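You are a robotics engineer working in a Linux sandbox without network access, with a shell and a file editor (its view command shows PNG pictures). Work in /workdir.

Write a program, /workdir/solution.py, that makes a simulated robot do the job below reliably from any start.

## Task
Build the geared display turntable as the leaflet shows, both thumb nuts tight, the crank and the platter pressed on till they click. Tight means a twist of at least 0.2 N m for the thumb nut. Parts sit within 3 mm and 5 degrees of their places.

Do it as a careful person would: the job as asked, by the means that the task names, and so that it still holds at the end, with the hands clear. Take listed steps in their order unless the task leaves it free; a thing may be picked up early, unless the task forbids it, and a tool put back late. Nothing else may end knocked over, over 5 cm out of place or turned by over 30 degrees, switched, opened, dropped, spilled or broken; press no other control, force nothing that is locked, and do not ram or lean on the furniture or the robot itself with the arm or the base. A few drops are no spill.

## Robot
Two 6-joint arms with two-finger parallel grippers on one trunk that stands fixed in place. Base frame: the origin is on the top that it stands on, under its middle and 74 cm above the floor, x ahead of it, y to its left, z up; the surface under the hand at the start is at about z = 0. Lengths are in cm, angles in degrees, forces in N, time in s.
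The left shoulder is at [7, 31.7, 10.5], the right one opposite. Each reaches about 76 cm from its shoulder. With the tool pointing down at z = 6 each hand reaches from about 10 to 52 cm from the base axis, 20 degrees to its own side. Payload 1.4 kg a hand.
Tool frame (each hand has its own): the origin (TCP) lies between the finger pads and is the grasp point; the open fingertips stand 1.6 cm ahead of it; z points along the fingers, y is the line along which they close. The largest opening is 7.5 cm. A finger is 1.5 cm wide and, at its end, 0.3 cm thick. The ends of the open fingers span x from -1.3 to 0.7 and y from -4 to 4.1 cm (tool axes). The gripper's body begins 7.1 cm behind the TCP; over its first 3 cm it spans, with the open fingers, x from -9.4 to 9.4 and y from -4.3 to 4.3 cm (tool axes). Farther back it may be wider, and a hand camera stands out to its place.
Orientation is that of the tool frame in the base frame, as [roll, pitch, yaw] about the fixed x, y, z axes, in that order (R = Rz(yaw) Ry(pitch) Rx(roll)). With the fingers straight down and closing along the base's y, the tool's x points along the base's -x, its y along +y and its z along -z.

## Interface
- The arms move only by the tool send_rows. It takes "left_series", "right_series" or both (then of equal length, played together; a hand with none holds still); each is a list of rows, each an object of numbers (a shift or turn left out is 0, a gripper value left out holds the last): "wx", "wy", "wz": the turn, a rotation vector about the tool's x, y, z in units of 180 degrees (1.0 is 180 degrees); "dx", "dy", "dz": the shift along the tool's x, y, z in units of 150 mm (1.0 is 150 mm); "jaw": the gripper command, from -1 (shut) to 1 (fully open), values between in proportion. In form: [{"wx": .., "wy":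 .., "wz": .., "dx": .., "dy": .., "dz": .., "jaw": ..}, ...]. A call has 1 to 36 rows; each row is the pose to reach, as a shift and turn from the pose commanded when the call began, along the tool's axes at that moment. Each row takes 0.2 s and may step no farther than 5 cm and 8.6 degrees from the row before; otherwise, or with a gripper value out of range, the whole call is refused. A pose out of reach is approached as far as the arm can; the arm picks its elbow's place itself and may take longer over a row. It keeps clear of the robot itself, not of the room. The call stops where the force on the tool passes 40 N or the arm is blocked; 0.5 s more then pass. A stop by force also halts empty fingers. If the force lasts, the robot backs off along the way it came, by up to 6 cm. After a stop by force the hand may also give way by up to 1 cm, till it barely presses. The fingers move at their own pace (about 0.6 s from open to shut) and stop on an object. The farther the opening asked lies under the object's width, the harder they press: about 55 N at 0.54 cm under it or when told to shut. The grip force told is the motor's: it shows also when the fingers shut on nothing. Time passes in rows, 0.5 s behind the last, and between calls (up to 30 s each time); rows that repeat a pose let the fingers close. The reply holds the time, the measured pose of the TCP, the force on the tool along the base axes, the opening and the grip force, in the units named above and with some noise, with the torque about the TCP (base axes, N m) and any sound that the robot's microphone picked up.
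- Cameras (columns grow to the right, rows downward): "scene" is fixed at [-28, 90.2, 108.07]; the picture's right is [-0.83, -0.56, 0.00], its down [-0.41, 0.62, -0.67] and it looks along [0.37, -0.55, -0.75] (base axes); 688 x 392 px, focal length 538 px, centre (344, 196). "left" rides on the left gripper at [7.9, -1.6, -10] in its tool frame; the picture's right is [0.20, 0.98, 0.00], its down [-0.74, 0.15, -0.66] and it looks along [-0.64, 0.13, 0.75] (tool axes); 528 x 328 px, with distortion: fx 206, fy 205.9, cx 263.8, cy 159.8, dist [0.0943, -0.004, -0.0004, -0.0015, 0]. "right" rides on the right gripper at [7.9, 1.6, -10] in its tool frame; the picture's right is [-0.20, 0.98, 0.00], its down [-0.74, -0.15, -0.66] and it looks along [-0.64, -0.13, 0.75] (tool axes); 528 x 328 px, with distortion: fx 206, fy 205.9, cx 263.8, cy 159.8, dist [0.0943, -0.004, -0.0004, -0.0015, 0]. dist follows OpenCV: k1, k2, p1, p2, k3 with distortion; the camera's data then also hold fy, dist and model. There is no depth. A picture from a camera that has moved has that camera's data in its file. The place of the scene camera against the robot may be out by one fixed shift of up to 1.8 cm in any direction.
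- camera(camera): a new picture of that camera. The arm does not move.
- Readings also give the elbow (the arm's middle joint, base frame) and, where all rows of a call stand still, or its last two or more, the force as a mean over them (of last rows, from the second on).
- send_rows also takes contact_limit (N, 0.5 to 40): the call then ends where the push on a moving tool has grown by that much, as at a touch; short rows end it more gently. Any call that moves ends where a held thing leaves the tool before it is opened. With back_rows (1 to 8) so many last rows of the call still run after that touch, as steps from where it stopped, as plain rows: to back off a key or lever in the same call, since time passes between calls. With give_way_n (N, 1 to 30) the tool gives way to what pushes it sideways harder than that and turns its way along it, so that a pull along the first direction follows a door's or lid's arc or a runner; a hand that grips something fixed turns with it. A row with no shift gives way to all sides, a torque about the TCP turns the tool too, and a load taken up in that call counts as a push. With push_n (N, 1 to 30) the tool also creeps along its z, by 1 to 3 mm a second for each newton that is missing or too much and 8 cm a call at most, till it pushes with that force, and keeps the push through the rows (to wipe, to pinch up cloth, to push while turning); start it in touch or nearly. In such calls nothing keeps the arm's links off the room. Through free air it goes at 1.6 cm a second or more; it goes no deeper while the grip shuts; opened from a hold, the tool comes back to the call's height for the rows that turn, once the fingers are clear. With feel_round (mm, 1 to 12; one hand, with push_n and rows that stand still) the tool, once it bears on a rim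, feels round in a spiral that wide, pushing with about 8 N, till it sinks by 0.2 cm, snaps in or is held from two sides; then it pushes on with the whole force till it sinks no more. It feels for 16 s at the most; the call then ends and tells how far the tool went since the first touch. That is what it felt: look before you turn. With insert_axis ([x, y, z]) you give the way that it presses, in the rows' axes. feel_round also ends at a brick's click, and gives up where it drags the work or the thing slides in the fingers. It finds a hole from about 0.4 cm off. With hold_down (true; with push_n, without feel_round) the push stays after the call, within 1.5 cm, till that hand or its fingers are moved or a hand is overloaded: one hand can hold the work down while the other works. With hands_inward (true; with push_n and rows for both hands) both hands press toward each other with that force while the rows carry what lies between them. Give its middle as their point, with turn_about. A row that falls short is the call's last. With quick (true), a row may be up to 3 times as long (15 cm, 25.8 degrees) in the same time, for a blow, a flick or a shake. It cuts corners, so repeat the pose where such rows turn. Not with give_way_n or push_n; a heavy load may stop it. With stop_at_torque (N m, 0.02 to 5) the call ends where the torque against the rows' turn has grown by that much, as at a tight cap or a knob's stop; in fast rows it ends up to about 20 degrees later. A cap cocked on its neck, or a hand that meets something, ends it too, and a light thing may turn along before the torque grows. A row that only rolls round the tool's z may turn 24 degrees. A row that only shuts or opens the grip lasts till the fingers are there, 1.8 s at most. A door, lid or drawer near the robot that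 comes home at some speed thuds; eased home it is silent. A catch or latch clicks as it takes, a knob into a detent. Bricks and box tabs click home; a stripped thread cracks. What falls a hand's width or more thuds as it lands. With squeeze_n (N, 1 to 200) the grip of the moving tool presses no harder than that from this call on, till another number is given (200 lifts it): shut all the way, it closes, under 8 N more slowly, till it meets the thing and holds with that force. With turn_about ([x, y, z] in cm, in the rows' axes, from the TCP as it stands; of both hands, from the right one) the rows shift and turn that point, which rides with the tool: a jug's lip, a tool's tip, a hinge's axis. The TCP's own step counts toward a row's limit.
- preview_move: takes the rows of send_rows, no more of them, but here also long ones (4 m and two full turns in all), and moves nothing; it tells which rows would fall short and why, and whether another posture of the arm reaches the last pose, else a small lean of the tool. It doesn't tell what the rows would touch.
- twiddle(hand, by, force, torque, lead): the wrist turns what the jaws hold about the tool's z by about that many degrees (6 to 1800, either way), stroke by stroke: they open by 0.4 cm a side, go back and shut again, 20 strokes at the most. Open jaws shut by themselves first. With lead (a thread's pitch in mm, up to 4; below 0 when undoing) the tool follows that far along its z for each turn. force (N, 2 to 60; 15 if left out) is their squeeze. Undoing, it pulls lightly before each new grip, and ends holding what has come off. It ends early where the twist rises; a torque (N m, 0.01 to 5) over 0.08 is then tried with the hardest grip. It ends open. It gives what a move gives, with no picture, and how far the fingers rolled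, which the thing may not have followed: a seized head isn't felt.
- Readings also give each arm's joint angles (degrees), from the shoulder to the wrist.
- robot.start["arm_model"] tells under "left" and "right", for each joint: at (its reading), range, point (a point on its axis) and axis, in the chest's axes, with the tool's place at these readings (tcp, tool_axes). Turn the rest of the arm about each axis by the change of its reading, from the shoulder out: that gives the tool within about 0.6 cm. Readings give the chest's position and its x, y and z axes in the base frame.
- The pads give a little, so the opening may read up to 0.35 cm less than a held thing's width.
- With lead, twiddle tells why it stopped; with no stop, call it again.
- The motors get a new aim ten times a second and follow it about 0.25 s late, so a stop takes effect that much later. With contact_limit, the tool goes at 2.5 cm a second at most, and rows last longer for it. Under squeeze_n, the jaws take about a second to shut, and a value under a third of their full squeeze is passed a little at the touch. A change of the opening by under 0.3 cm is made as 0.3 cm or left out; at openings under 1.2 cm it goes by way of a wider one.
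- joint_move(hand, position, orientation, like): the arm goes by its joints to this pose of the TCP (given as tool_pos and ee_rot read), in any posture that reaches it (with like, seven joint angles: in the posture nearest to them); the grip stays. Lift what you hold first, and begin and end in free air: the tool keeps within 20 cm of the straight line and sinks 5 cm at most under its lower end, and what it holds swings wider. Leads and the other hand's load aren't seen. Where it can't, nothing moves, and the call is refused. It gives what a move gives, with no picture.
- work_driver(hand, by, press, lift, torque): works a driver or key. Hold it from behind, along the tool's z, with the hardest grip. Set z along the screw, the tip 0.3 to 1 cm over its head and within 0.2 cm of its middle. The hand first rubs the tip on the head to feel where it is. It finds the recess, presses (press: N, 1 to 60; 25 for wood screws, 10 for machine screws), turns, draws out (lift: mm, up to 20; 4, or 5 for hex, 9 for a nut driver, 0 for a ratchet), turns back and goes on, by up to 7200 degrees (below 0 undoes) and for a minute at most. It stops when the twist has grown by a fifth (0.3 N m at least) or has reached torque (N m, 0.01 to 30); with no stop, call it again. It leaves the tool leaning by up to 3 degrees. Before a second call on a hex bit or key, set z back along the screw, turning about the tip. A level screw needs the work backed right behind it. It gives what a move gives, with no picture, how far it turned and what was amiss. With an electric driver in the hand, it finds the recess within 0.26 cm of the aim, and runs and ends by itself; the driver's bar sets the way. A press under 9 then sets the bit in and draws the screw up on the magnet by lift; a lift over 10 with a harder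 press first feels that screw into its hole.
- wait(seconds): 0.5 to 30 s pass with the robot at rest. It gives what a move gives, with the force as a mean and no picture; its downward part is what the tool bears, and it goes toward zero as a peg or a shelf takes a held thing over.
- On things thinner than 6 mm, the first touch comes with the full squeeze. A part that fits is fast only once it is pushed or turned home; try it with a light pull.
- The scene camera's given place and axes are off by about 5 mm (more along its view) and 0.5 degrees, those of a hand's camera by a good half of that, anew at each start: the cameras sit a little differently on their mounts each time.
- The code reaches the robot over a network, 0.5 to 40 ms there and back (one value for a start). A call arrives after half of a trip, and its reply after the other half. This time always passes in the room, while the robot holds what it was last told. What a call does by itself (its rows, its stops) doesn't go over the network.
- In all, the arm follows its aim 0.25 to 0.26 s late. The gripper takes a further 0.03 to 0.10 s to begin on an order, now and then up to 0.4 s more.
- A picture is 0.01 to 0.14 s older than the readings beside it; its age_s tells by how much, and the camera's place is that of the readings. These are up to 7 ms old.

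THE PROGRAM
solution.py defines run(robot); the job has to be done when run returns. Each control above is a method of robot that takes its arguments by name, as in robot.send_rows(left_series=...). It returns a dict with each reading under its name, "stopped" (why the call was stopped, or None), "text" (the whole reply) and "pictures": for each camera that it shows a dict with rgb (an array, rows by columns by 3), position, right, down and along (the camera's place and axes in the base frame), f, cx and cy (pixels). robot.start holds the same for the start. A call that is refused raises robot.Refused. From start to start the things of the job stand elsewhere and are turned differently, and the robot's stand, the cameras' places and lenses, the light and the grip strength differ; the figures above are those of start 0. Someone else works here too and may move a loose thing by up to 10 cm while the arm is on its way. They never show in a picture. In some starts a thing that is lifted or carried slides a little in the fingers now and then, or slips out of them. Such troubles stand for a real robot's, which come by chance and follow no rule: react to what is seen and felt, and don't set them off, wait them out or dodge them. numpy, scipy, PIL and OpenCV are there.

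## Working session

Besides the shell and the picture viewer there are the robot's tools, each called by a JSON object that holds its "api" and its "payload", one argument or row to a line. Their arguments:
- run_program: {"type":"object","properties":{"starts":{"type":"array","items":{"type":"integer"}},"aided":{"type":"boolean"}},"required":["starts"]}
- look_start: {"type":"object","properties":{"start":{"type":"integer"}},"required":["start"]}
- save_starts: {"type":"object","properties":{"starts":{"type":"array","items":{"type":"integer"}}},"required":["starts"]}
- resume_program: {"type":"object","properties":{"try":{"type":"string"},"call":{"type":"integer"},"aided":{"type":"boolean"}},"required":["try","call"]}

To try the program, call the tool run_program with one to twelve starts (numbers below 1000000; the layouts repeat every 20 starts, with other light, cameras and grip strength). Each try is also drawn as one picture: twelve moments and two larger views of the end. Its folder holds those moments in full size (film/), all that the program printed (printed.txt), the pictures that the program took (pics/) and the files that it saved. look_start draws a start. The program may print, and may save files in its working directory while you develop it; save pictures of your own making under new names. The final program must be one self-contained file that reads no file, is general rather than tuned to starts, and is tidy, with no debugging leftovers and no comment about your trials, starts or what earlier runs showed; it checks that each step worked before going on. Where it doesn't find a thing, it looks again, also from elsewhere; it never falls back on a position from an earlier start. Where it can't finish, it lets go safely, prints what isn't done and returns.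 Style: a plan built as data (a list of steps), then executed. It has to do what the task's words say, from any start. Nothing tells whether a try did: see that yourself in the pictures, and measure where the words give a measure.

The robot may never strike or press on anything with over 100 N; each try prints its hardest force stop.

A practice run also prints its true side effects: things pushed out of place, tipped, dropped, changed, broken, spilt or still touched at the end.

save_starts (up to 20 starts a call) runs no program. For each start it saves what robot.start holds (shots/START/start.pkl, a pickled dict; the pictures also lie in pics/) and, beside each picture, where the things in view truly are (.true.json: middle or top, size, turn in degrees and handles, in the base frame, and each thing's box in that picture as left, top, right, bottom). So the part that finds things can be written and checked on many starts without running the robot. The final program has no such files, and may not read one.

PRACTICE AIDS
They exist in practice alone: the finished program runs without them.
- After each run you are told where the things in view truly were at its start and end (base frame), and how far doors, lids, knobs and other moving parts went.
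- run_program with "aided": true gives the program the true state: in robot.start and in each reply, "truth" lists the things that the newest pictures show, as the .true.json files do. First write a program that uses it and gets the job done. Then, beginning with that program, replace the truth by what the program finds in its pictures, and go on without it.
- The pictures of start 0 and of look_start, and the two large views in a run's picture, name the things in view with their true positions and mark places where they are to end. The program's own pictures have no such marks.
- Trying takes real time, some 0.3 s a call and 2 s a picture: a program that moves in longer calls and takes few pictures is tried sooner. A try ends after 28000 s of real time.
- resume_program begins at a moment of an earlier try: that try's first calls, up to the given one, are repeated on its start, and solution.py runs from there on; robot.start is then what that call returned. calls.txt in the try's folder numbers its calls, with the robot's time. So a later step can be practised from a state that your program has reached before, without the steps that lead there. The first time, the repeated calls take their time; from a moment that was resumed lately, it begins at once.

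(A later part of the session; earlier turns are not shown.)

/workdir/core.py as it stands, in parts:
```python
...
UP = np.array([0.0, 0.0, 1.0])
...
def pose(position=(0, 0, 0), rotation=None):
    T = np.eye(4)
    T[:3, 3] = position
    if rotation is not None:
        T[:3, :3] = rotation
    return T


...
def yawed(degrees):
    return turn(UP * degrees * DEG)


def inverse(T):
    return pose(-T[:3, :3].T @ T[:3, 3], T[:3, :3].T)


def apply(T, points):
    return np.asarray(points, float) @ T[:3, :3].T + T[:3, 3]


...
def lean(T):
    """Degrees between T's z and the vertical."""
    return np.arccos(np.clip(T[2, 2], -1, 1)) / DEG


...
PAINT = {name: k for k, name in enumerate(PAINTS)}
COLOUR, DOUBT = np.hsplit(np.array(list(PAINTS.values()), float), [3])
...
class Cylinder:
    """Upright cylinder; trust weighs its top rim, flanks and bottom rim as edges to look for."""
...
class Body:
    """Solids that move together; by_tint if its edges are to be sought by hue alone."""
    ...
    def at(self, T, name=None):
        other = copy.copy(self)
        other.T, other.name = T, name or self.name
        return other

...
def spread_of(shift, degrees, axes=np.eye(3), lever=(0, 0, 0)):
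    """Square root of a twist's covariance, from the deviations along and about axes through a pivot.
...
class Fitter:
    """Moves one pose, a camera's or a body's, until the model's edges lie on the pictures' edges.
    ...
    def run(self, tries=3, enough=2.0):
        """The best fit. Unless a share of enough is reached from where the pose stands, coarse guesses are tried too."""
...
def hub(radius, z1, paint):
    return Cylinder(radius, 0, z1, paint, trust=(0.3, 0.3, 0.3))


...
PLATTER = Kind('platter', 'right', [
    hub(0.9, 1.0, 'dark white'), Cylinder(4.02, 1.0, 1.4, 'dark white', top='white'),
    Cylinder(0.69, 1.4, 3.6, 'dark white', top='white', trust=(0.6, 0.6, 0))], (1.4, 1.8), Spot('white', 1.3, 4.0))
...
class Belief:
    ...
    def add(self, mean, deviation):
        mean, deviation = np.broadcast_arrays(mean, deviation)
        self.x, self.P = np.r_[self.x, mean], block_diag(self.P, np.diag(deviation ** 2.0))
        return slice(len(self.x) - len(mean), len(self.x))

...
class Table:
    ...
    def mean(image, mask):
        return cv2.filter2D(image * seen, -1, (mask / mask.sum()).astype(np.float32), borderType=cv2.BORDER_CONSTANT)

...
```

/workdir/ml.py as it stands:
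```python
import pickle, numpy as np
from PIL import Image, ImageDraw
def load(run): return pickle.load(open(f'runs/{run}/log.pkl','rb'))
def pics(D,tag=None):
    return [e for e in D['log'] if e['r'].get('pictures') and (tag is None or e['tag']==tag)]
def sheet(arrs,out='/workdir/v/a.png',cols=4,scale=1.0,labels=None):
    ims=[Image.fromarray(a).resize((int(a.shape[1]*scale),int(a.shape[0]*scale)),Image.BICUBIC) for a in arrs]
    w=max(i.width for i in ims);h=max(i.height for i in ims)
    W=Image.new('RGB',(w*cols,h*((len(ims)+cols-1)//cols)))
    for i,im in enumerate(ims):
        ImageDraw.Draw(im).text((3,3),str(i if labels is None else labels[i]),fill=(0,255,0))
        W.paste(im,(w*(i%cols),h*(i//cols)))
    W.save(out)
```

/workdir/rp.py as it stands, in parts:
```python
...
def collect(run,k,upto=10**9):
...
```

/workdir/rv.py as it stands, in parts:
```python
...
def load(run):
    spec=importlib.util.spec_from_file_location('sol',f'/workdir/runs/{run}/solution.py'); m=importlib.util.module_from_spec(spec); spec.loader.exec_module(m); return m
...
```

View /workdir/v/a.png

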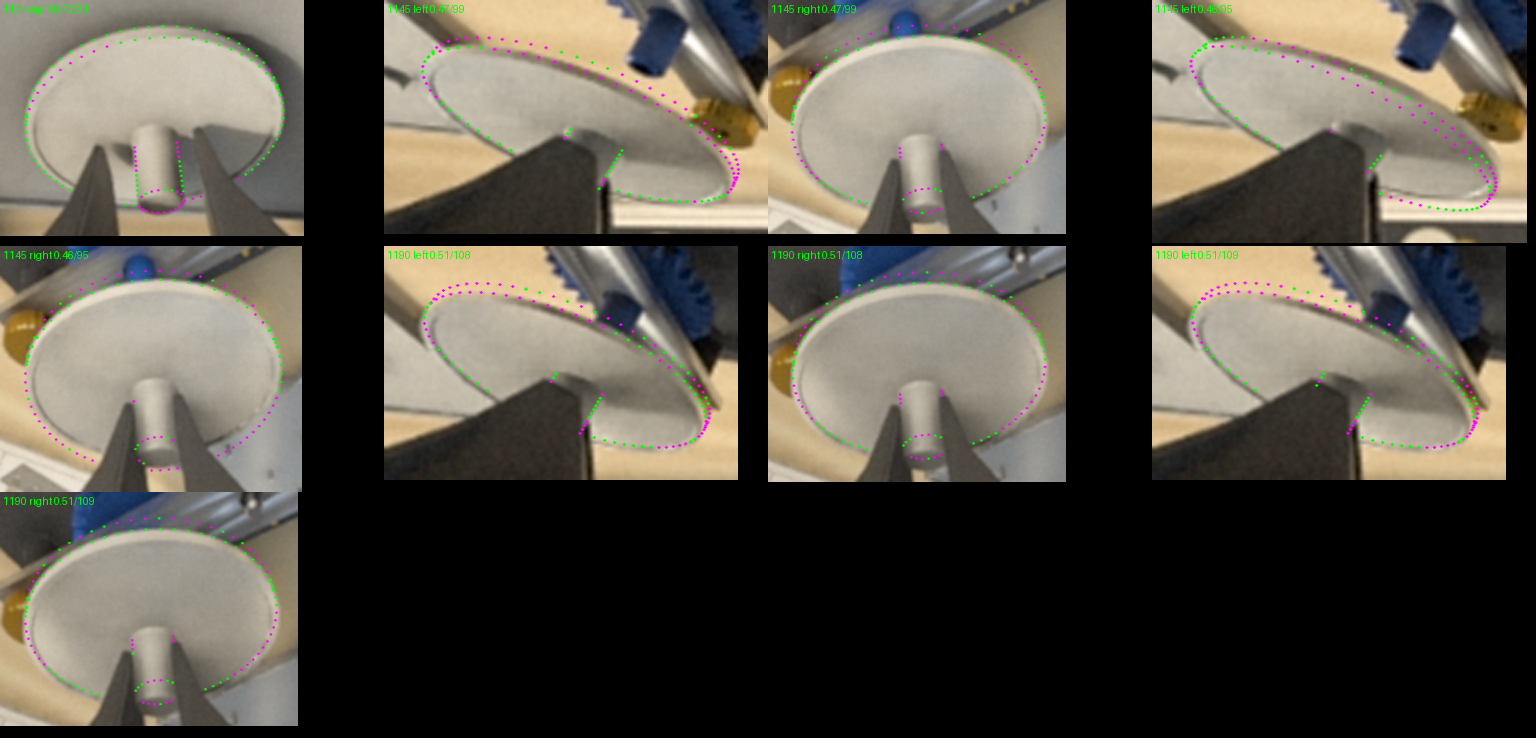

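```bash
cd /workdir && cp core.py runs/026_core.py && cat > t32.py <<'EOF'
from rp import *
import pickle
out=[]
for run in('026_start42','026_start46'):
    seen=set()
    for e in collect(run,12):
        if e['part'].kind is not PLATTER or e['n'] in seen: continue
        seen.add(e['n'])
        t=[t for t in e['truth'] if t['name']=='platter'][0]; b=[t for t in e['truth'] if t['name']=='turntable base'][0]
        c=apply(e['base']@inverse(pose((*b['centre'][:2],0),yawed(b['yaw']))),t['centre'])
        for v in e['views']: v.hand=None; v.anchor=None; v.slopes={}
        out.append(dict(run=run,n=e['n'],views=e['views'],T=e['fit'].T,true=c,around=e['around'],slip=e['slip'],tilt=t['tilt']))
pickle.dump(out,open('v/platter.pkl','wb'))
EOF
python t32.py; cat > t33.py <<'EOF'
from tl import *
import core,pickle
E=pickle.load(open('v/platter.pkl','rb'))
for nm in('white','dark white'): COLOUR[PAINT[nm]]=(200,198,190); DOUBT[PAINT[nm]]=150
def body(top,r=4.0,z0=1.0,z1=1.4,kr=.69,kt=3.6,tr=1):
    return Body('platter',[hub(0.9,z0,'dark white'),Cylinder(r,z0,z1,'dark white',top=top,trust=(tr,1,1)),Cylinder(kr,z1,kt,'white',trust=(.6,.6,0))])
rs=np.random.default_rng(0)
for name,b in dict(both=body('white'),sil=body(None),sil2=body(None,z0=.95),sil3=body(None,z1=1.5),sil4=body(None,r=3.96),sil5=body(None,kt=3.5),sil6=body(None,z0=1.1)).items():
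    er=[];sh=[]
    for e in E:
        if len(e['views'])<2: continue
        for dz in(-.15,.15):
            T=pose(e['true']-UP*1.8+UP*dz+rs.normal(size=3)*.05)
            fit=Fitter(e['views'],e['around'],spread_of((.2,.2,.3),(1.5,1.5,.5)),body=b.at(T),slip=e['slip']).run(2)
            er.append(np.r_[apply(fit.T,UP*1.8)-e['true'],lean(fit.T)]); sh.append(fit.share)
    er=np.array(er); print(name,np.mean(sh).round(2),np.min(sh).round(2),er.mean(0),er.std(0),abs(er).max(0))
EOF
python t33.py
```

```text
both 0.81 0.77 [-0.05 -0.02  0.07  0.79] [0.05 0.04 0.07 0.25] [0.13 0.11 0.19 1.22]
sil 0.82 0.77 [-0.05 -0.04  0.1   0.96] [0.06 0.04 0.06 0.63] [0.15 0.11 0.2  2.61]
sil2 0.83 0.78 [-0.05 -0.02  0.1   0.7 ] [0.05 0.04 0.06 0.32] [0.13 0.1  0.21 1.36]
sil3 0.82 0.77 [-0.04 -0.02  0.02  0.82] [0.04 0.03 0.03 0.29] [0.12 0.08 0.11 1.44]
sil4 0.79 0.73 [-0.05 -0.02  0.06  1.12] [0.08 0.07 0.09 0.59] [0.17 0.18 0.26 2.63]
sil5 0.82 0.74 [-0.04 -0.03  0.08  0.81] [0.06 0.04 0.07 0.46] [0.14 0.11 0.21 2.44]
sil6 0.8 0.71 [-0.05 -0.04  0.03  1.02] [0.06 0.05 0.07 0.36] [0.16 0.14 0.17 1.9 ]
```

```bash
cd /workdir; ls; wc -l src/*.py dev.py; cat build.py; cat solution.py
```

```text
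__pycache__
build.py
core.py
dev.py
ed.py
ml.py
old
pics
rp.py
runs
rv.py
shots
solution.py
src
start0
t14.py
t16.py
t20.py
t21.py
t22.py
t23.py
t24.py
t25.py
t27.py
t28.py
t29.py
t30.py
t31.py
t32.py
t33.py
tl.py
v
    89 src/a_geom.py
   202 src/b_solids.py
   298 src/c_view.py
   229 src/d_arm.py
   135 src/e_kit.py
   192 src/f_belief.py
   144 src/g_motion.py
   340 src/h_seeing.py
   294 src/i_handling.py
   218 src/j_plan.py
   110 dev.py
  2251 total
import glob,sys
def source(): return ''.join(open(f).read() for f in sorted(glob.glob('/workdir/src/*.py')))
if __name__=='__main__':
    open('/workdir/core.py','w').write(source())
import sys; sys.path.insert(0,'/workdir')
import dev
def main(R): dev.main(R)
def run(robot): main(dev.Recorder(robot))
```

```bash
cd /workdir; cat src/j_plan.py
```

```text
# ---------------------------------------------------------------- the job

Entry = namedtuple('Entry', 'x height pin')     # where along a part and how high a hole meets its pin; the pin, if loose
Step = namedtuple('Step', 'name kind x seat entries seating')

TIGHT = 0.38    # N m as read, which leaves room for the wrist's friction above the 0.2 that is asked

PLAN = [
    Step('red axle', AXLE, RED_X, PLATE_TOP, [Entry(0, BUSH_TOP, None)], 'lower'),
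    Step('yellow axle', AXLE, YELLOW_X, PLATE_TOP, [Entry(0, BUSH_TOP, None)], 'lower'),
    Step('blue axle', AXLE, BLUE_X, PLATE_TOP, [Entry(0, BUSH_TOP, None)], 'lower'),
    Step('yellow gear', DOUBLE_GEAR, YELLOW_X, BUSH_TOP, [Entry(0, AXLE_TOP, 'yellow axle')], 'lower'),
    Step('red gear', SMALL_GEAR, RED_X, BUSH_TOP, [Entry(0, AXLE_TOP, 'red axle')], 'lower'),
    Step('blue gear', TALL_GEAR, BLUE_X, BUSH_TOP, [Entry(0, AXLE_TOP, 'blue axle')], 'lower'),
    Step('first spacer', SPACER, -STUD_X, FOOT_TOP, [Entry(0, STUD_TOP, None)], 'lower'),
    Step('second spacer', SPACER, STUD_X, FOOT_TOP, [Entry(0, STUD_TOP, None)], 'lower'),
    Step('bridge', BRIDGE, 0, BRIDGE_SEAT,
         [Entry(BLUE_X, 7.3, 'blue gear'), Entry(RED_X, 6.1, 'red gear'), Entry(0, STUD_TOP, None)], 'lower'),
    Step('first thumb nut', NUT, -STUD_X, 4.7, [Entry(0, STUD_TOP, None)], 'start_thread'),
    Step('second thumb nut', NUT, STUD_X, 4.7, [Entry(0, STUD_TOP, None)], 'start_thread'),
    Step('crank', CRANK, RED_X, 5.2, [Entry(0, 6.1, 'red gear')], 'press'),
    Step('platter', PLATTER, BLUE_X, 6.4, [Entry(0, 7.3, 'blue gear')], 'press'),
]


class Job(Handling):
    """Carries out the steps of the plan."""

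    def __init__(self, robot, plan):
        super().__init__(robot)
        self.parts = [Part(step.name, step.kind) for step in plan]

    def part(self, name):
        return next(part for part in self.parts if part.name == name)

    def spot(self, step, entry):
        """Where on the base the part's origin is as a hole meets its pin."""
        spot = np.array([step.x, 0, entry.height])
        if entry.pin:
            pin = self.part(entry.pin)
            leaning = apply(pin.local, UP * pin.kind.height)[:2] - (step.x + entry.x, 0)
            spot[:2] += 0.7 * np.clip(leaning, -0.25, 0.25)
        return spot

    def fetch(self, step, part):
        worth, grip = self.plan_grip(part, self.upright(part), self.base.T @ pose((step.x, 0, step.seat)))
        if not np.isfinite(worth):
            raise Trouble('no grip serves for the %s' % part.name)
        self.park(self.other(grip.hand))
        self.pick(part, grip)

    def approach(self, step, part):
        """Brings the part over its place, with the free hand's camera on it."""
        hand, grip, first = part.carrier, part.grip, step.entries[0]
        low = grasp_pose(grip.point, self.base.T @ pose((step.x, 0, step.seat)), grip.placing, grip.pitch)
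        self.go(hand, shifted(low, UP * (first.height + 2 - step.seat)))
        self.look(hand, self.base)
        busy = [hand.q, hand.joints_for(low, hand.q), self.above(hand, low, hand.q)]
        self.post(self.other(hand), part, apply(self.base.T, (step.x + first.x, 0, first.height)), busy)
        self.watch(part, sure=False)
        self.hover(part, self.spot(step, first), (first.x, 0, 0), 0.9, 0.08)

    def enter(self, step, part, entry):
        """Gets one of the part's holes onto its pin."""
        hand, hole = part.carrier, (entry.x, 0, 0)
        for attempt in range(3):
            for across in (0.03, 0.04, 0.05, 0.07):
                views = self.watch(part)
                if entry.pin and across == 0.03:
                    self.refit_fitted(self.part(entry.pin), views)
                if self.hover(part, self.spot(step, entry), hole, 0.3, across):
                    break
            hand.bear_down(apply(part.local, hole), apply(part.T, hole)[2] - entry.height + 0.35, 5)
            self.watch(part)
            if apply(part.T, hole)[2] < entry.height - 0.2:
                return
            self.rise(hand, 0.5, learn=False)
        raise Trouble('the %s does not go on' % part.name)

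    def lower(self, step, part):
        """Lets the part down onto its seat; a gear that lands on its neighbour's teeth is turned a little."""
        hand, seat = part.carrier, np.array([step.x, 0, step.seat])
        for twist in (0, 5, -10, 15, -20):
            if twist and part.kind.wheels:
                self.move(hand, [hand.joints_for(spun(hand.T, part.T[:3, 3], twist), hand.q)], learn=False)
                hand.bear_down(TIPS, part.T[2, 3] - step.seat, 4)
            else:
                self.sink(part, seat + UP * 0.05, 5 + abs(twist) / 4)
            self.watch(part)
            if part.T[2, 3] < step.seat + 0.25:
                return
        raise Trouble('the %s does not go down' % part.name)

    def start_thread(self, step, part):
        part.carrier.bear_down(TIPS, 0.3, 3)
        self.watch(part)

    def press(self, step, part):
        """Presses the part down its shaft until it clicks."""
        hand, clicks = part.carrier, self.link.clicks
        self.withdraw()
        for force in (30, 36):
            hand.bear_down(part.local[:3, 3], 4.0, force, lambda: self.link.clicks > clicks)
            hand.send([(hand.aim + hand.slack()) / 2] + [hand.slack()] * 2)
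            if self.link.clicks > clicks:
                part.amends = shifted(np.eye(4), UP * (step.seat - (hand.T @ part.local)[2, 3]))
                return
        raise Trouble('the %s did not click' % part.name)

    def let_go(self, step, part):
        """Leaves the part on the base and looks at how it and the gears stand."""
        hand, T = part.carrier, part.T
        hand.send([hand.slack()] * 2)
        hand.send([hand.aim] * 2, opening=opening_for(part.kind))
        part.put(T, self.base)
        self.rise(hand, 3)
        views = self.stereo([self.other(hand), hand])
        fit = self.fit_part(part, views, part.T, spread_of((0.1, 0.1, 0.3), (2, 2, 0.5)))
        part.put(fit.T)
        part.fitted = True
        for other in self.parts:
            if other.fitted and other.kind.wheels and other is not part:
                self.refit_fitted(other, views)

    def screw(self, step, part):
        """Runs a nut down stroke by stroke, in a grip that slips before it strains the thread, and tightens it."""
        part.local = pose((step.x, 0, part.local[2, 3]))
        hand, pitch, headings = self.plan_strokes(part, part.grip.hand)

        def stroke():
            path = [None]
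            for heading in headings:
                path.append(hand.joints_for(grasp_pose(NUT.grasp, levelled(part.T), heading, pitch), path[-1]))
            return path[1:]

        self.park(self.other(hand))
        self.go(hand, shifted(hand.tool(stroke()[0]), UP * 1.5), opening=opening_for(NUT))
        self.look(hand, self.base)
        self.move(hand, self.line(hand, hand.tool(stroke()[0]), 0.5))
        seated = False
        for _ in range(int(10 * 360 / np.ptp(headings))):
            fit = self.fit_part(part, [self.look(hand, self.base)], part.T, spread_of((0.03, 0.03, 0.15), 0.3), False)
            if fit.share > 0.5:
                part.local[2, 3] = fit.T[2, 3]
            path = stroke()
            hand.settle(path[0], PAD, 0.12, 0.15)
            if seated and self.tighten(hand):
                break
            hand.send([hand.aim] * 6, opening=0, squeeze_n=22)
            self.move(hand, path[1:], learn=False, extra=np.array([hand.push_aim(-2 * UP, PAD, q=q) for q in path[1:]]))
            seated = hand['ft_torque'][2] > 0.13 or part.local[2, 3] < step.seat + 0.03
            hand.send([hand.slack()] * 3, opening=opening_for(NUT))
            self.move(hand, path[::-1])
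        else:
            raise Trouble('the %s does not get tight' % part.name)
        self.rise(hand, 3)
        if part.local[2, 3] > step.seat + 0.25:
            raise Trouble('the %s is stuck above its seat' % part.name)

    def tighten(self, hand):
        """Twists the nut between the fingers with a bounded torque; tells whether it held against that."""
        hand.send([hand.aim] * 4, opening=0, squeeze_n=200)
        start, twists = hand.q, [0, 0]
        while len(twists) < 16 and min(twists[-2:]) < TIGHT and (len(twists) < 5 or max(twists) > TIGHT / 2):
            goal = hand.joints_for(spun(hand.T, apply(hand.T, PAD), -1.0), hand.q)
            self.move(hand, [goal], learn=False, rest=3, extra=hand.push_aim((0, 0, 0), PAD, (0, 0, -TIGHT - 0.05)))
            twists.append(hand['ft_torque'][2])
        hand.send([hand.slack()] * 3)
        hand.send([hand.aim] * 3, opening=opening_for(NUT))
        if min(twists[-2:]) < TIGHT:
            self.move(hand, [start])
        return min(twists[-2:]) >= TIGHT

    def mount(self, step, part):
        self.approach(step, part)
        for entry in step.entries:
            self.enter(step, part, entry)
        getattr(self, step.seating)(step, part)
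        self.let_go(step, part)

    def regroup(self, part):
        """After trouble: takes the hands off the work and finds out where the part is."""
        self.withdraw()
        for hand in self.hands.values():
            hand.send([hand.slack()] * 2)
            if hand is part.carrier and not hand.holds(part.kind):
                part.put(part.T, self.trays[part.kind.side])
            if hand is not part.carrier:
                hand.send([hand.aim] * 2, opening=max(hand.width, opening_for(part.kind)))
            self.move(hand, self.lift_off(hand))
        if not part.fitted and isinstance(part.carrier, Fixture):
            self.search(part)

    def search(self, part):
        last, part.carrier = part.T[:3, 3] * (1, 1, 0), None
        hand = min(self.hands.values(), key=lambda h: norm(h.shoulder - last))
        views = [self.snap(hand) for _ in self.visit(hand, last + UP)]
        if not self.find_part(part, views):
            raise Trouble('the %s is not found' % part.name)

    def carry_out(self, step):
        """Does one step; after trouble it puts things right and tries again."""
        part = self.part(step.name)
        for attempt in range(3):
            try:
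                if not part.fitted:
                    if not isinstance(part.carrier, Hand):
                        self.fetch(step, part)
                    self.mount(step, part)
                if part.kind is NUT:
                    self.screw(step, part)
                return
            except Trouble as trouble:
                print('%s: %s' % (step.name, trouble))
                self.regroup(part)
        raise Trouble('the %s could not be fitted' % step.name)
```

```bash
cd /workdir; cat src/i_handling.py
```

```text
# ---------------------------------------------------------------- picking and placing

PAD = np.array([0.1, 0.0, 1.6])     # where a gripped part's axis leaves the fingertips
Grip = namedtuple('Grip', 'hand point pitch taking placing')


def grasp_pose(point, T, heading, pitch):
    """The tool's pose with its fingertips at a point of a part that stands at T."""
    R = attitude(heading - bearing(T[:3, 0]), pitch)
    return T @ pose(point + UP * 0.5 * abs(np.sin(pitch * DEG)) - R @ PAD, R)


def levelled(T):
    return pose(T[:3, 3], yawed(bearing(T[:3, 0])))


def opening_for(kind):
    return kind.width + 1.4


class Handling(Eyes):
    """Takes parts from the trays and brings them onto their seats."""

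    def ease(self, hand, part, tool, clearance, spare=0):
        """How well the hand can work at this pose and rise from it: 6 at best, -inf if it cannot."""
        low = hand.joints_for(tool)
        room = 0 if low is None else min(hand.room(low), hand.chain.range[5, 1] - abs(low[5]) - spare)
        high = self.above(hand, tool, low) if room > 1 else None
        if high is None:
            return -np.inf
        fingers, rest = clearance(low, opening_for(part.kind))
        rest = min(rest, clearance(high, opening_for(part.kind))[1])
        if fingers < 0.05 or rest < 0.4:
            return -np.inf
        return min(fingers, 0.5) * 5 + min(rest, 1.5) + min(room, 12) / 6 - max(0, 4 - room)

    def best_heading(self, hand, part, T, point, pitch, choices, spare=0):
        """The worth of the best of some (heading, cost) for a grip on a part at T, and that heading."""
        clearance, best = self.surroundings(hand, but=part), (-np.inf, 0.0)
        for heading, cost in sorted(choices, key=lambda choice: choice[1]):
            if best[0] > 6 - cost:
                break
            best = max(best, (self.ease(hand, part, grasp_pose(point, T, heading, pitch), clearance, spare) - cost, heading))
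        return best

    def round_grip(self, hand, part, start, seat, pitch):
        def around(T):
            return [(bearing(T[:3, 3] - hand.shoulder) + swing, abs(swing) / 150) for swing in range(-105, 106, 15)]

        point = part.kind.grasp
        placing = self.best_heading(hand, part, seat, point, pitch, around(seat), 15 * bool(part.kind.wheels))
        taking = self.best_heading(hand, part, start, point, pitch, around(start)) if np.isfinite(placing[0]) else placing
        return taking[0] + placing[0], Grip(hand, point, pitch, taking[1], placing[1])

    def bridge_grip(self, hand, part, start, seat, pitch):
        """The bridge is gripped across; the fingers may come a little askew and square it as they shut."""
        options = []
        for way, (point, drawback) in itertools.product((0, 180), BRIDGE_GRASPS):
            placing = self.best_heading(hand, part, seat, point, pitch, [(bearing(seat[:3, 0]) + way, drawback)])
            skews = [(bearing(start[:3, 0]) + way + skew, abs(skew) / 6) for skew in range(-12, 13, 4)]
            taking = self.best_heading(hand, part, start, point, pitch, skews) if np.isfinite(placing[0]) else placing
            options.append((taking[0] + placing[0], Grip(hand, point, pitch, taking[1], placing[1])))
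        return max(options, key=lambda option: option[0])

    def plan_grip(self, part, start, seat, pitches=(0, 10, 20, 30, -10, 40)):
        """The best grip that serves both to take the part at start and to seat it, and its worth."""
        choose = self.bridge_grip if part.kind is BRIDGE else self.round_grip
        best = (-np.inf, None)
        for pitch in pitches:
            if best[0] > 10.5 - abs(pitch) / 12:
                break
            for hand in self.hands.values():
                worth, grip = choose(hand, part, start, seat, pitch)
                best = max(best, (worth - abs(pitch) / 12, grip), key=lambda option: option[0])
        return best

    def upright(self, part):
        return part.T if lean(part.T) > 2.5 else levelled(part.T)

    def refit_standing(self, hand, part, spread, thorough):
        """Looks at a standing part from the hand; tells whether it is where it was thought to be."""
        view = self.look(hand, part.carrier)
        T = part.T
        root = spread_of((spread, spread, 0.12), (2.5, 2.5, 2.5 if part.kind.wheels or part.kind is BRIDGE else 0.5))
        if part.kind is AXLE:
            root = spread_of((spread / 2, spread / 2, 0.1), (1, 1, 0.5))
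        fit = self.fit_part(part, [view], T, root, thorough)
        if fit.share < 0.5 or fit.found < 14:
            return False
        part.put(hand.T @ hand.mount @ inverse(view.T) @ fit.T)
        return True

    def pick(self, part, grip):
        hand, opening = grip.hand, opening_for(part.kind)

        def tool(lift=0.0):
            T = self.upright(part)
            return shifted(grasp_pose(grip.point, T, grip.taking, grip.pitch), T[:3, 2] * lift)

        above = part.kind.height - grip.point[2] + 1.2
        self.go(hand, tool(above + 2.5), opening=opening + 2)
        if not self.refit_standing(hand, part, 0.4, True):
            raise Trouble('the %s is not where it was' % part.name)
        self.move(hand, self.line(hand, tool(above), 1.0), opening=opening)
        self.refit_standing(hand, part, 0.15, False)
        self.move(hand, self.line(hand, tool(), 0.6))
        self.refit_standing(hand, part, 0.1, False)
        hand.settle(hand.joints_for(tool(), hand.q), TIPS, across=0.06, height=0.08)
        local = inverse(hand.T) @ part.T
        hand.send([hand.aim] * 3, opening=0)
        if not hand.holds(part.kind):
            raise Trouble('the fingers missed the %s' % part.name)
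        up = part.T[:3, 2]
        part.carrier, part.grip = hand, grip
        part.local = part.grasped = self.between_pads(part, local)
        self.move(hand, self.line(hand, shifted(hand.T, up * 1.8), 0.3), learn=False, rest=0)

    @staticmethod
    def between_pads(part, local):
        """A part's pose in the tool's frame once the pads have centred and squared it."""
        grasp = apply(local, part.grip.point)
        R = turn(np.cross(local[:3, 2], unit(local[:3, 2] * (1, 0, 1)))) @ local[:3, :3]
        if part.kind is BRIDGE:
            R = turn(np.cross(R[:, 0], unit(R[:, 0] * (1, 0, 1)))) @ R
        return pose(grasp * (1, 0, 1) - R @ part.grip.point, R)

    def post(self, watcher, part, target, busy):
        """Takes the free hand to where its camera best complements the working one."""
        worker = self.other(watcher)
        busy = worker.shell(*busy)
        clearance, around = self.surroundings(watcher), self.standing()
        own = target - (worker.T @ worker.mount)[:3, 3]

        def blur(sight, share=1.0):
            known = 1e-6 * np.eye(3)
            for way, weight in ((own, 2.0), (sight, share)):
                sideways = unit(np.cross(way, UP))
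                upward = np.cross(sideways, unit(way))
                known = known + weight / (way @ way) * (np.outer(sideways, sideways) + 0.12 * np.outer(upward, upward))
            return (np.diag(np.linalg.inv(known)) @ (1, 1, 0.1)) ** 0.5

        outward, options = bearing(target - watcher.shoulder), []
        for swing, pitch, distance, across in itertools.product(range(-75, 76, 25), (5, 20, 35, 50), (18, 22, 26, 31), (-0.7, 0, 0.7)):
            T = self.viewpoint(watcher, target, outward + swing, pitch, distance, (across, -0.25))
            if T[2, 3] > 6 and apart(np.c_[apply(T, HAND_BALLS[:, :3]), HAND_BALLS[:, 3]], busy[0]) > 2:
                options.append((blur(target - (T @ watcher.mount)[:3, 3]) * (1 + abs(swing) / 600), T))
        view, chosen, least = self.with_hands(copy.copy(watcher.lens), watcher), None, np.inf
        view.passing = [body for body in view.passing if body.name != part.name]
        for hope, T in sorted(options, key=lambda o: o[0]):
            if hope > least:
                break
            q = watcher.joints_for(T)
            if q is None or watcher.chain.room(q) < 3 or min(clearance(q, watcher.width)) < 2 or watcher.keeps_off(q, busy) < 0.5:
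                continue
            view.T = T @ watcher.mount
            edges = apply(part.T, part.body().outline(view.eye)[0])
            plate = apply(self.base.T, self.base.shapes[0].outline(view.eye)[0])
            share = view.shows(edges[::3]).mean() * view.shows(np.array([target]), around).mean()
            value = blur(target - view.eye, share ** 2 * min(1, view.shows(plate[::5]).mean() / 0.7) ** 2 + 1e-3)
            if value < least:
                try:
                    way = self.route(watcher, T)
                except Trouble:
                    continue
                if all(watcher.keeps_off(q, busy) > 0 for q in way):
                    chosen, least = way, value
        if chosen:
            back = chosen[-2::-1] + [watcher.q]
            self.move(watcher, chosen)
            watcher.way_back = back

    def stereo(self, hands):
        views = [view for view in [self.look(hand, self.base) for hand in hands] if view.anchor]
        if not views:
            raise Trouble('the base is not where it was')
        for view in views:
            view.T = self.base.T @ view.relative
            self.with_hands(view, view.hand)
        return views

    @staticmethod
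    def doubt_at(view, point, depth):
        """The covariance of where a view places a thing at point; its distance is the least sure."""
        carry, sight = carried(point - view.eye), np.r_[unit(point - view.eye), 0, 0, 0]
        return carry @ view.doubt @ carry.T + depth ** 2 * np.outer(sight, sight)

    def refit_held(self, hand, part, views, sure):
        """Finds where the part is over the base; it lies in the fingers as it did, unless it fits clearly better otherwise."""
        tool = views[-1].T @ inverse(hand.mount) if views[-1].hand is hand else hand.T
        T = tool @ self.between_pads(part, part.grasped)
        axes = np.c_[np.cross(tool[:3, 1], T[:3, 2]), tool[:3, 1], T[:3, 2]]
        lever = T[:3, 3] - apply(tool, (0, 0, 1))
        spin = 0.5 if part.kind is BRIDGE else 2.0
        own = self.doubt_at(views[-1], T[:3, 3], 0.15)
        both = own + self.doubt_at(views[0], T[:3, 3], 0.3)

        def attempt(slide, pivot, thorough):
            root = spread_of((slide, 0.035, 1.3 * slide), (0.55, pivot, spin), axes, lever)
            return self.fit_part(part, views, T, root, thorough, None if views[0].hand is hand else np.linalg.cholesky(both))

        fit = attempt(0.07, 1.0, False) if sure else attempt(0.2, 1.5, True)
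        if fit.share < max(0.6, part.share - 0.08):
            slid = attempt(0.4, 5.0, True)
            if slid.share > fit.share + 0.05:
                fit, sure = slid, False
        if fit.share < 0.4 or fit.found < 14:
            raise Trouble('the %s is not seen in the fingers' % part.name)
        part.local, part.share = inverse(tool) @ fit.T, fit.share
        part.amends = nudged(fit.T, own @ np.linalg.solve(both, fit.slip)) @ inverse(hand.T @ part.local)
        if not sure:
            part.grasped = part.local

    def meshed(self, part, T):
        """T turned the least that lets the part's teeth pass between those of its neighbour."""
        for other in self.parts:
            if other.fitted and other.kind is DOUBLE_GEAR and part.kind.wheels:
                own = part.kind.wheels[0]
                mate = next(w for w in other.kind.wheels if w.pitch != own.pitch)
                toward = bearing(other.T[:3, 3] - T[:3, 3]) * DEG
                places = [(angle - bearing(U[:3, 0]) * DEG - w.first) / w.pitch
                          for angle, U, w in ((toward, T, own), (toward + np.pi, other.T, mate))]
                return T @ pose(rotation=turn(UP * wrapped(sum(places) - 0.5, 1.0) * own.pitch))
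        return T

    def refit_fitted(self, part, views):
        """Finds how a part on the base leans and is turned just now."""
        play = 0.3 if part.kind in (BRIDGE, SPACER, NUT) else 1.3
        root = spread_of((0.03, 0.03, 0.05), (play, play, 0.2 if part.kind is BRIDGE else 2))
        fit = self.fit_part(part, views, part.T, root, thorough=False)
        if fit.share > 0.55 and fit.found > 14:
            part.put(fit.T)

    def lined_up(self, part, spot):
        """Where the held part should be for its origin to lie at a spot of the base."""
        T, goal = part.T, self.base.T @ pose(spot)
        if part.kind is BRIDGE:
            return goal
        return self.meshed(part, pose(goal[:3, 3], turn(np.cross(T[:3, 2], UP)) @ T[:3, :3]))

    def joints_to(self, part, spot):
        hand = part.carrier
        goal = hand.joints_for(self.lined_up(part, spot) @ inverse(part.T) @ hand.T, hand.q)
        if goal is None:
            raise Trouble('the %s cannot be brought to its place' % part.name)
        return goal

    def hover(self, part, spot, hole, height, across):
        """Brings the part to that height on the arc that leads through spot; tells whether it was there already."""
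        hand, point = part.carrier, apply(part.local, hole)
        goal = self.joints_to(part, spot)
        goal[SHOULDER] += height / hand.chain.jacobian(goal, point)[1][2, SHOULDER]
        way, before = gap(hand.tool(goal), hand.T), hand.q
        if norm(way[:3]) > 0.4 or norm(way[3:]) > 2 * DEG:
            self.move(hand, self.line(hand, hand.tool(goal), 0.5))
        hand.settle(goal, point, across, spin=0.3 if part.kind is BRIDGE else 0.8 if part.kind.wheels else 4.0)
        return before is hand.q

    def watch(self, part, sure=True):
        """Looks at the held part over the base with both cameras."""
        if not part.carrier.holds(part.kind):
            raise Trouble('the %s has left the fingers' % part.name)
        views = self.stereo([self.other(part.carrier), part.carrier])
        self.refit_held(part.carrier, part, views, sure)
        return views

    def sink(self, part, spot, force):
        """Lowers the held part along its pin to a spot; tells whether it got there."""
        hand = part.carrier
        if part.T[2, 3] - spot[2] > 0.4:
            goal = hand.tool(self.joints_to(part, spot + UP * 0.2))
            self.move(hand, self.line(hand, goal, 0.2), learn=False)
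        return hand.bear_down(TIPS, part.T[2, 3] - spot[2], force)

    def plan_strokes(self, part, last):
        """The hand, pitch and falling headings of the longest clear stroke about a nut."""
        best = (-np.inf,)
        for hand, pitch in itertools.product((last, self.other(last)), (10, 20, 30)):
            cost = 40 * (hand is not last) + pitch
            if best[0] >= 180 - cost:
                continue
            clearance, T = self.surroundings(hand, but=part), levelled(part.T)
            headings = bearing(T[:3, 3] - hand.shoulder) + np.arange(114, -115, -6)
            eases = [self.ease(hand, part, grasp_pose(NUT.grasp, T, heading, pitch), clearance) for heading in headings]
            for count in range(31, 7, -1):
                spans = np.lib.stride_tricks.sliding_window_view(eases, count).min(1)
                if spans.max() > 3.5:
                    first = (spans - 0.01 * abs(np.arange(len(spans)) - len(spans) // 2)).argmax()
                    best = max(best, (6 * (count - 1) - cost, hand, pitch, headings[first:first + count]), key=lambda b: b[0])
                    break
        if len(best) == 1:
            raise Trouble('no hand can turn the %s' % part.name)
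        return best[1:]
```

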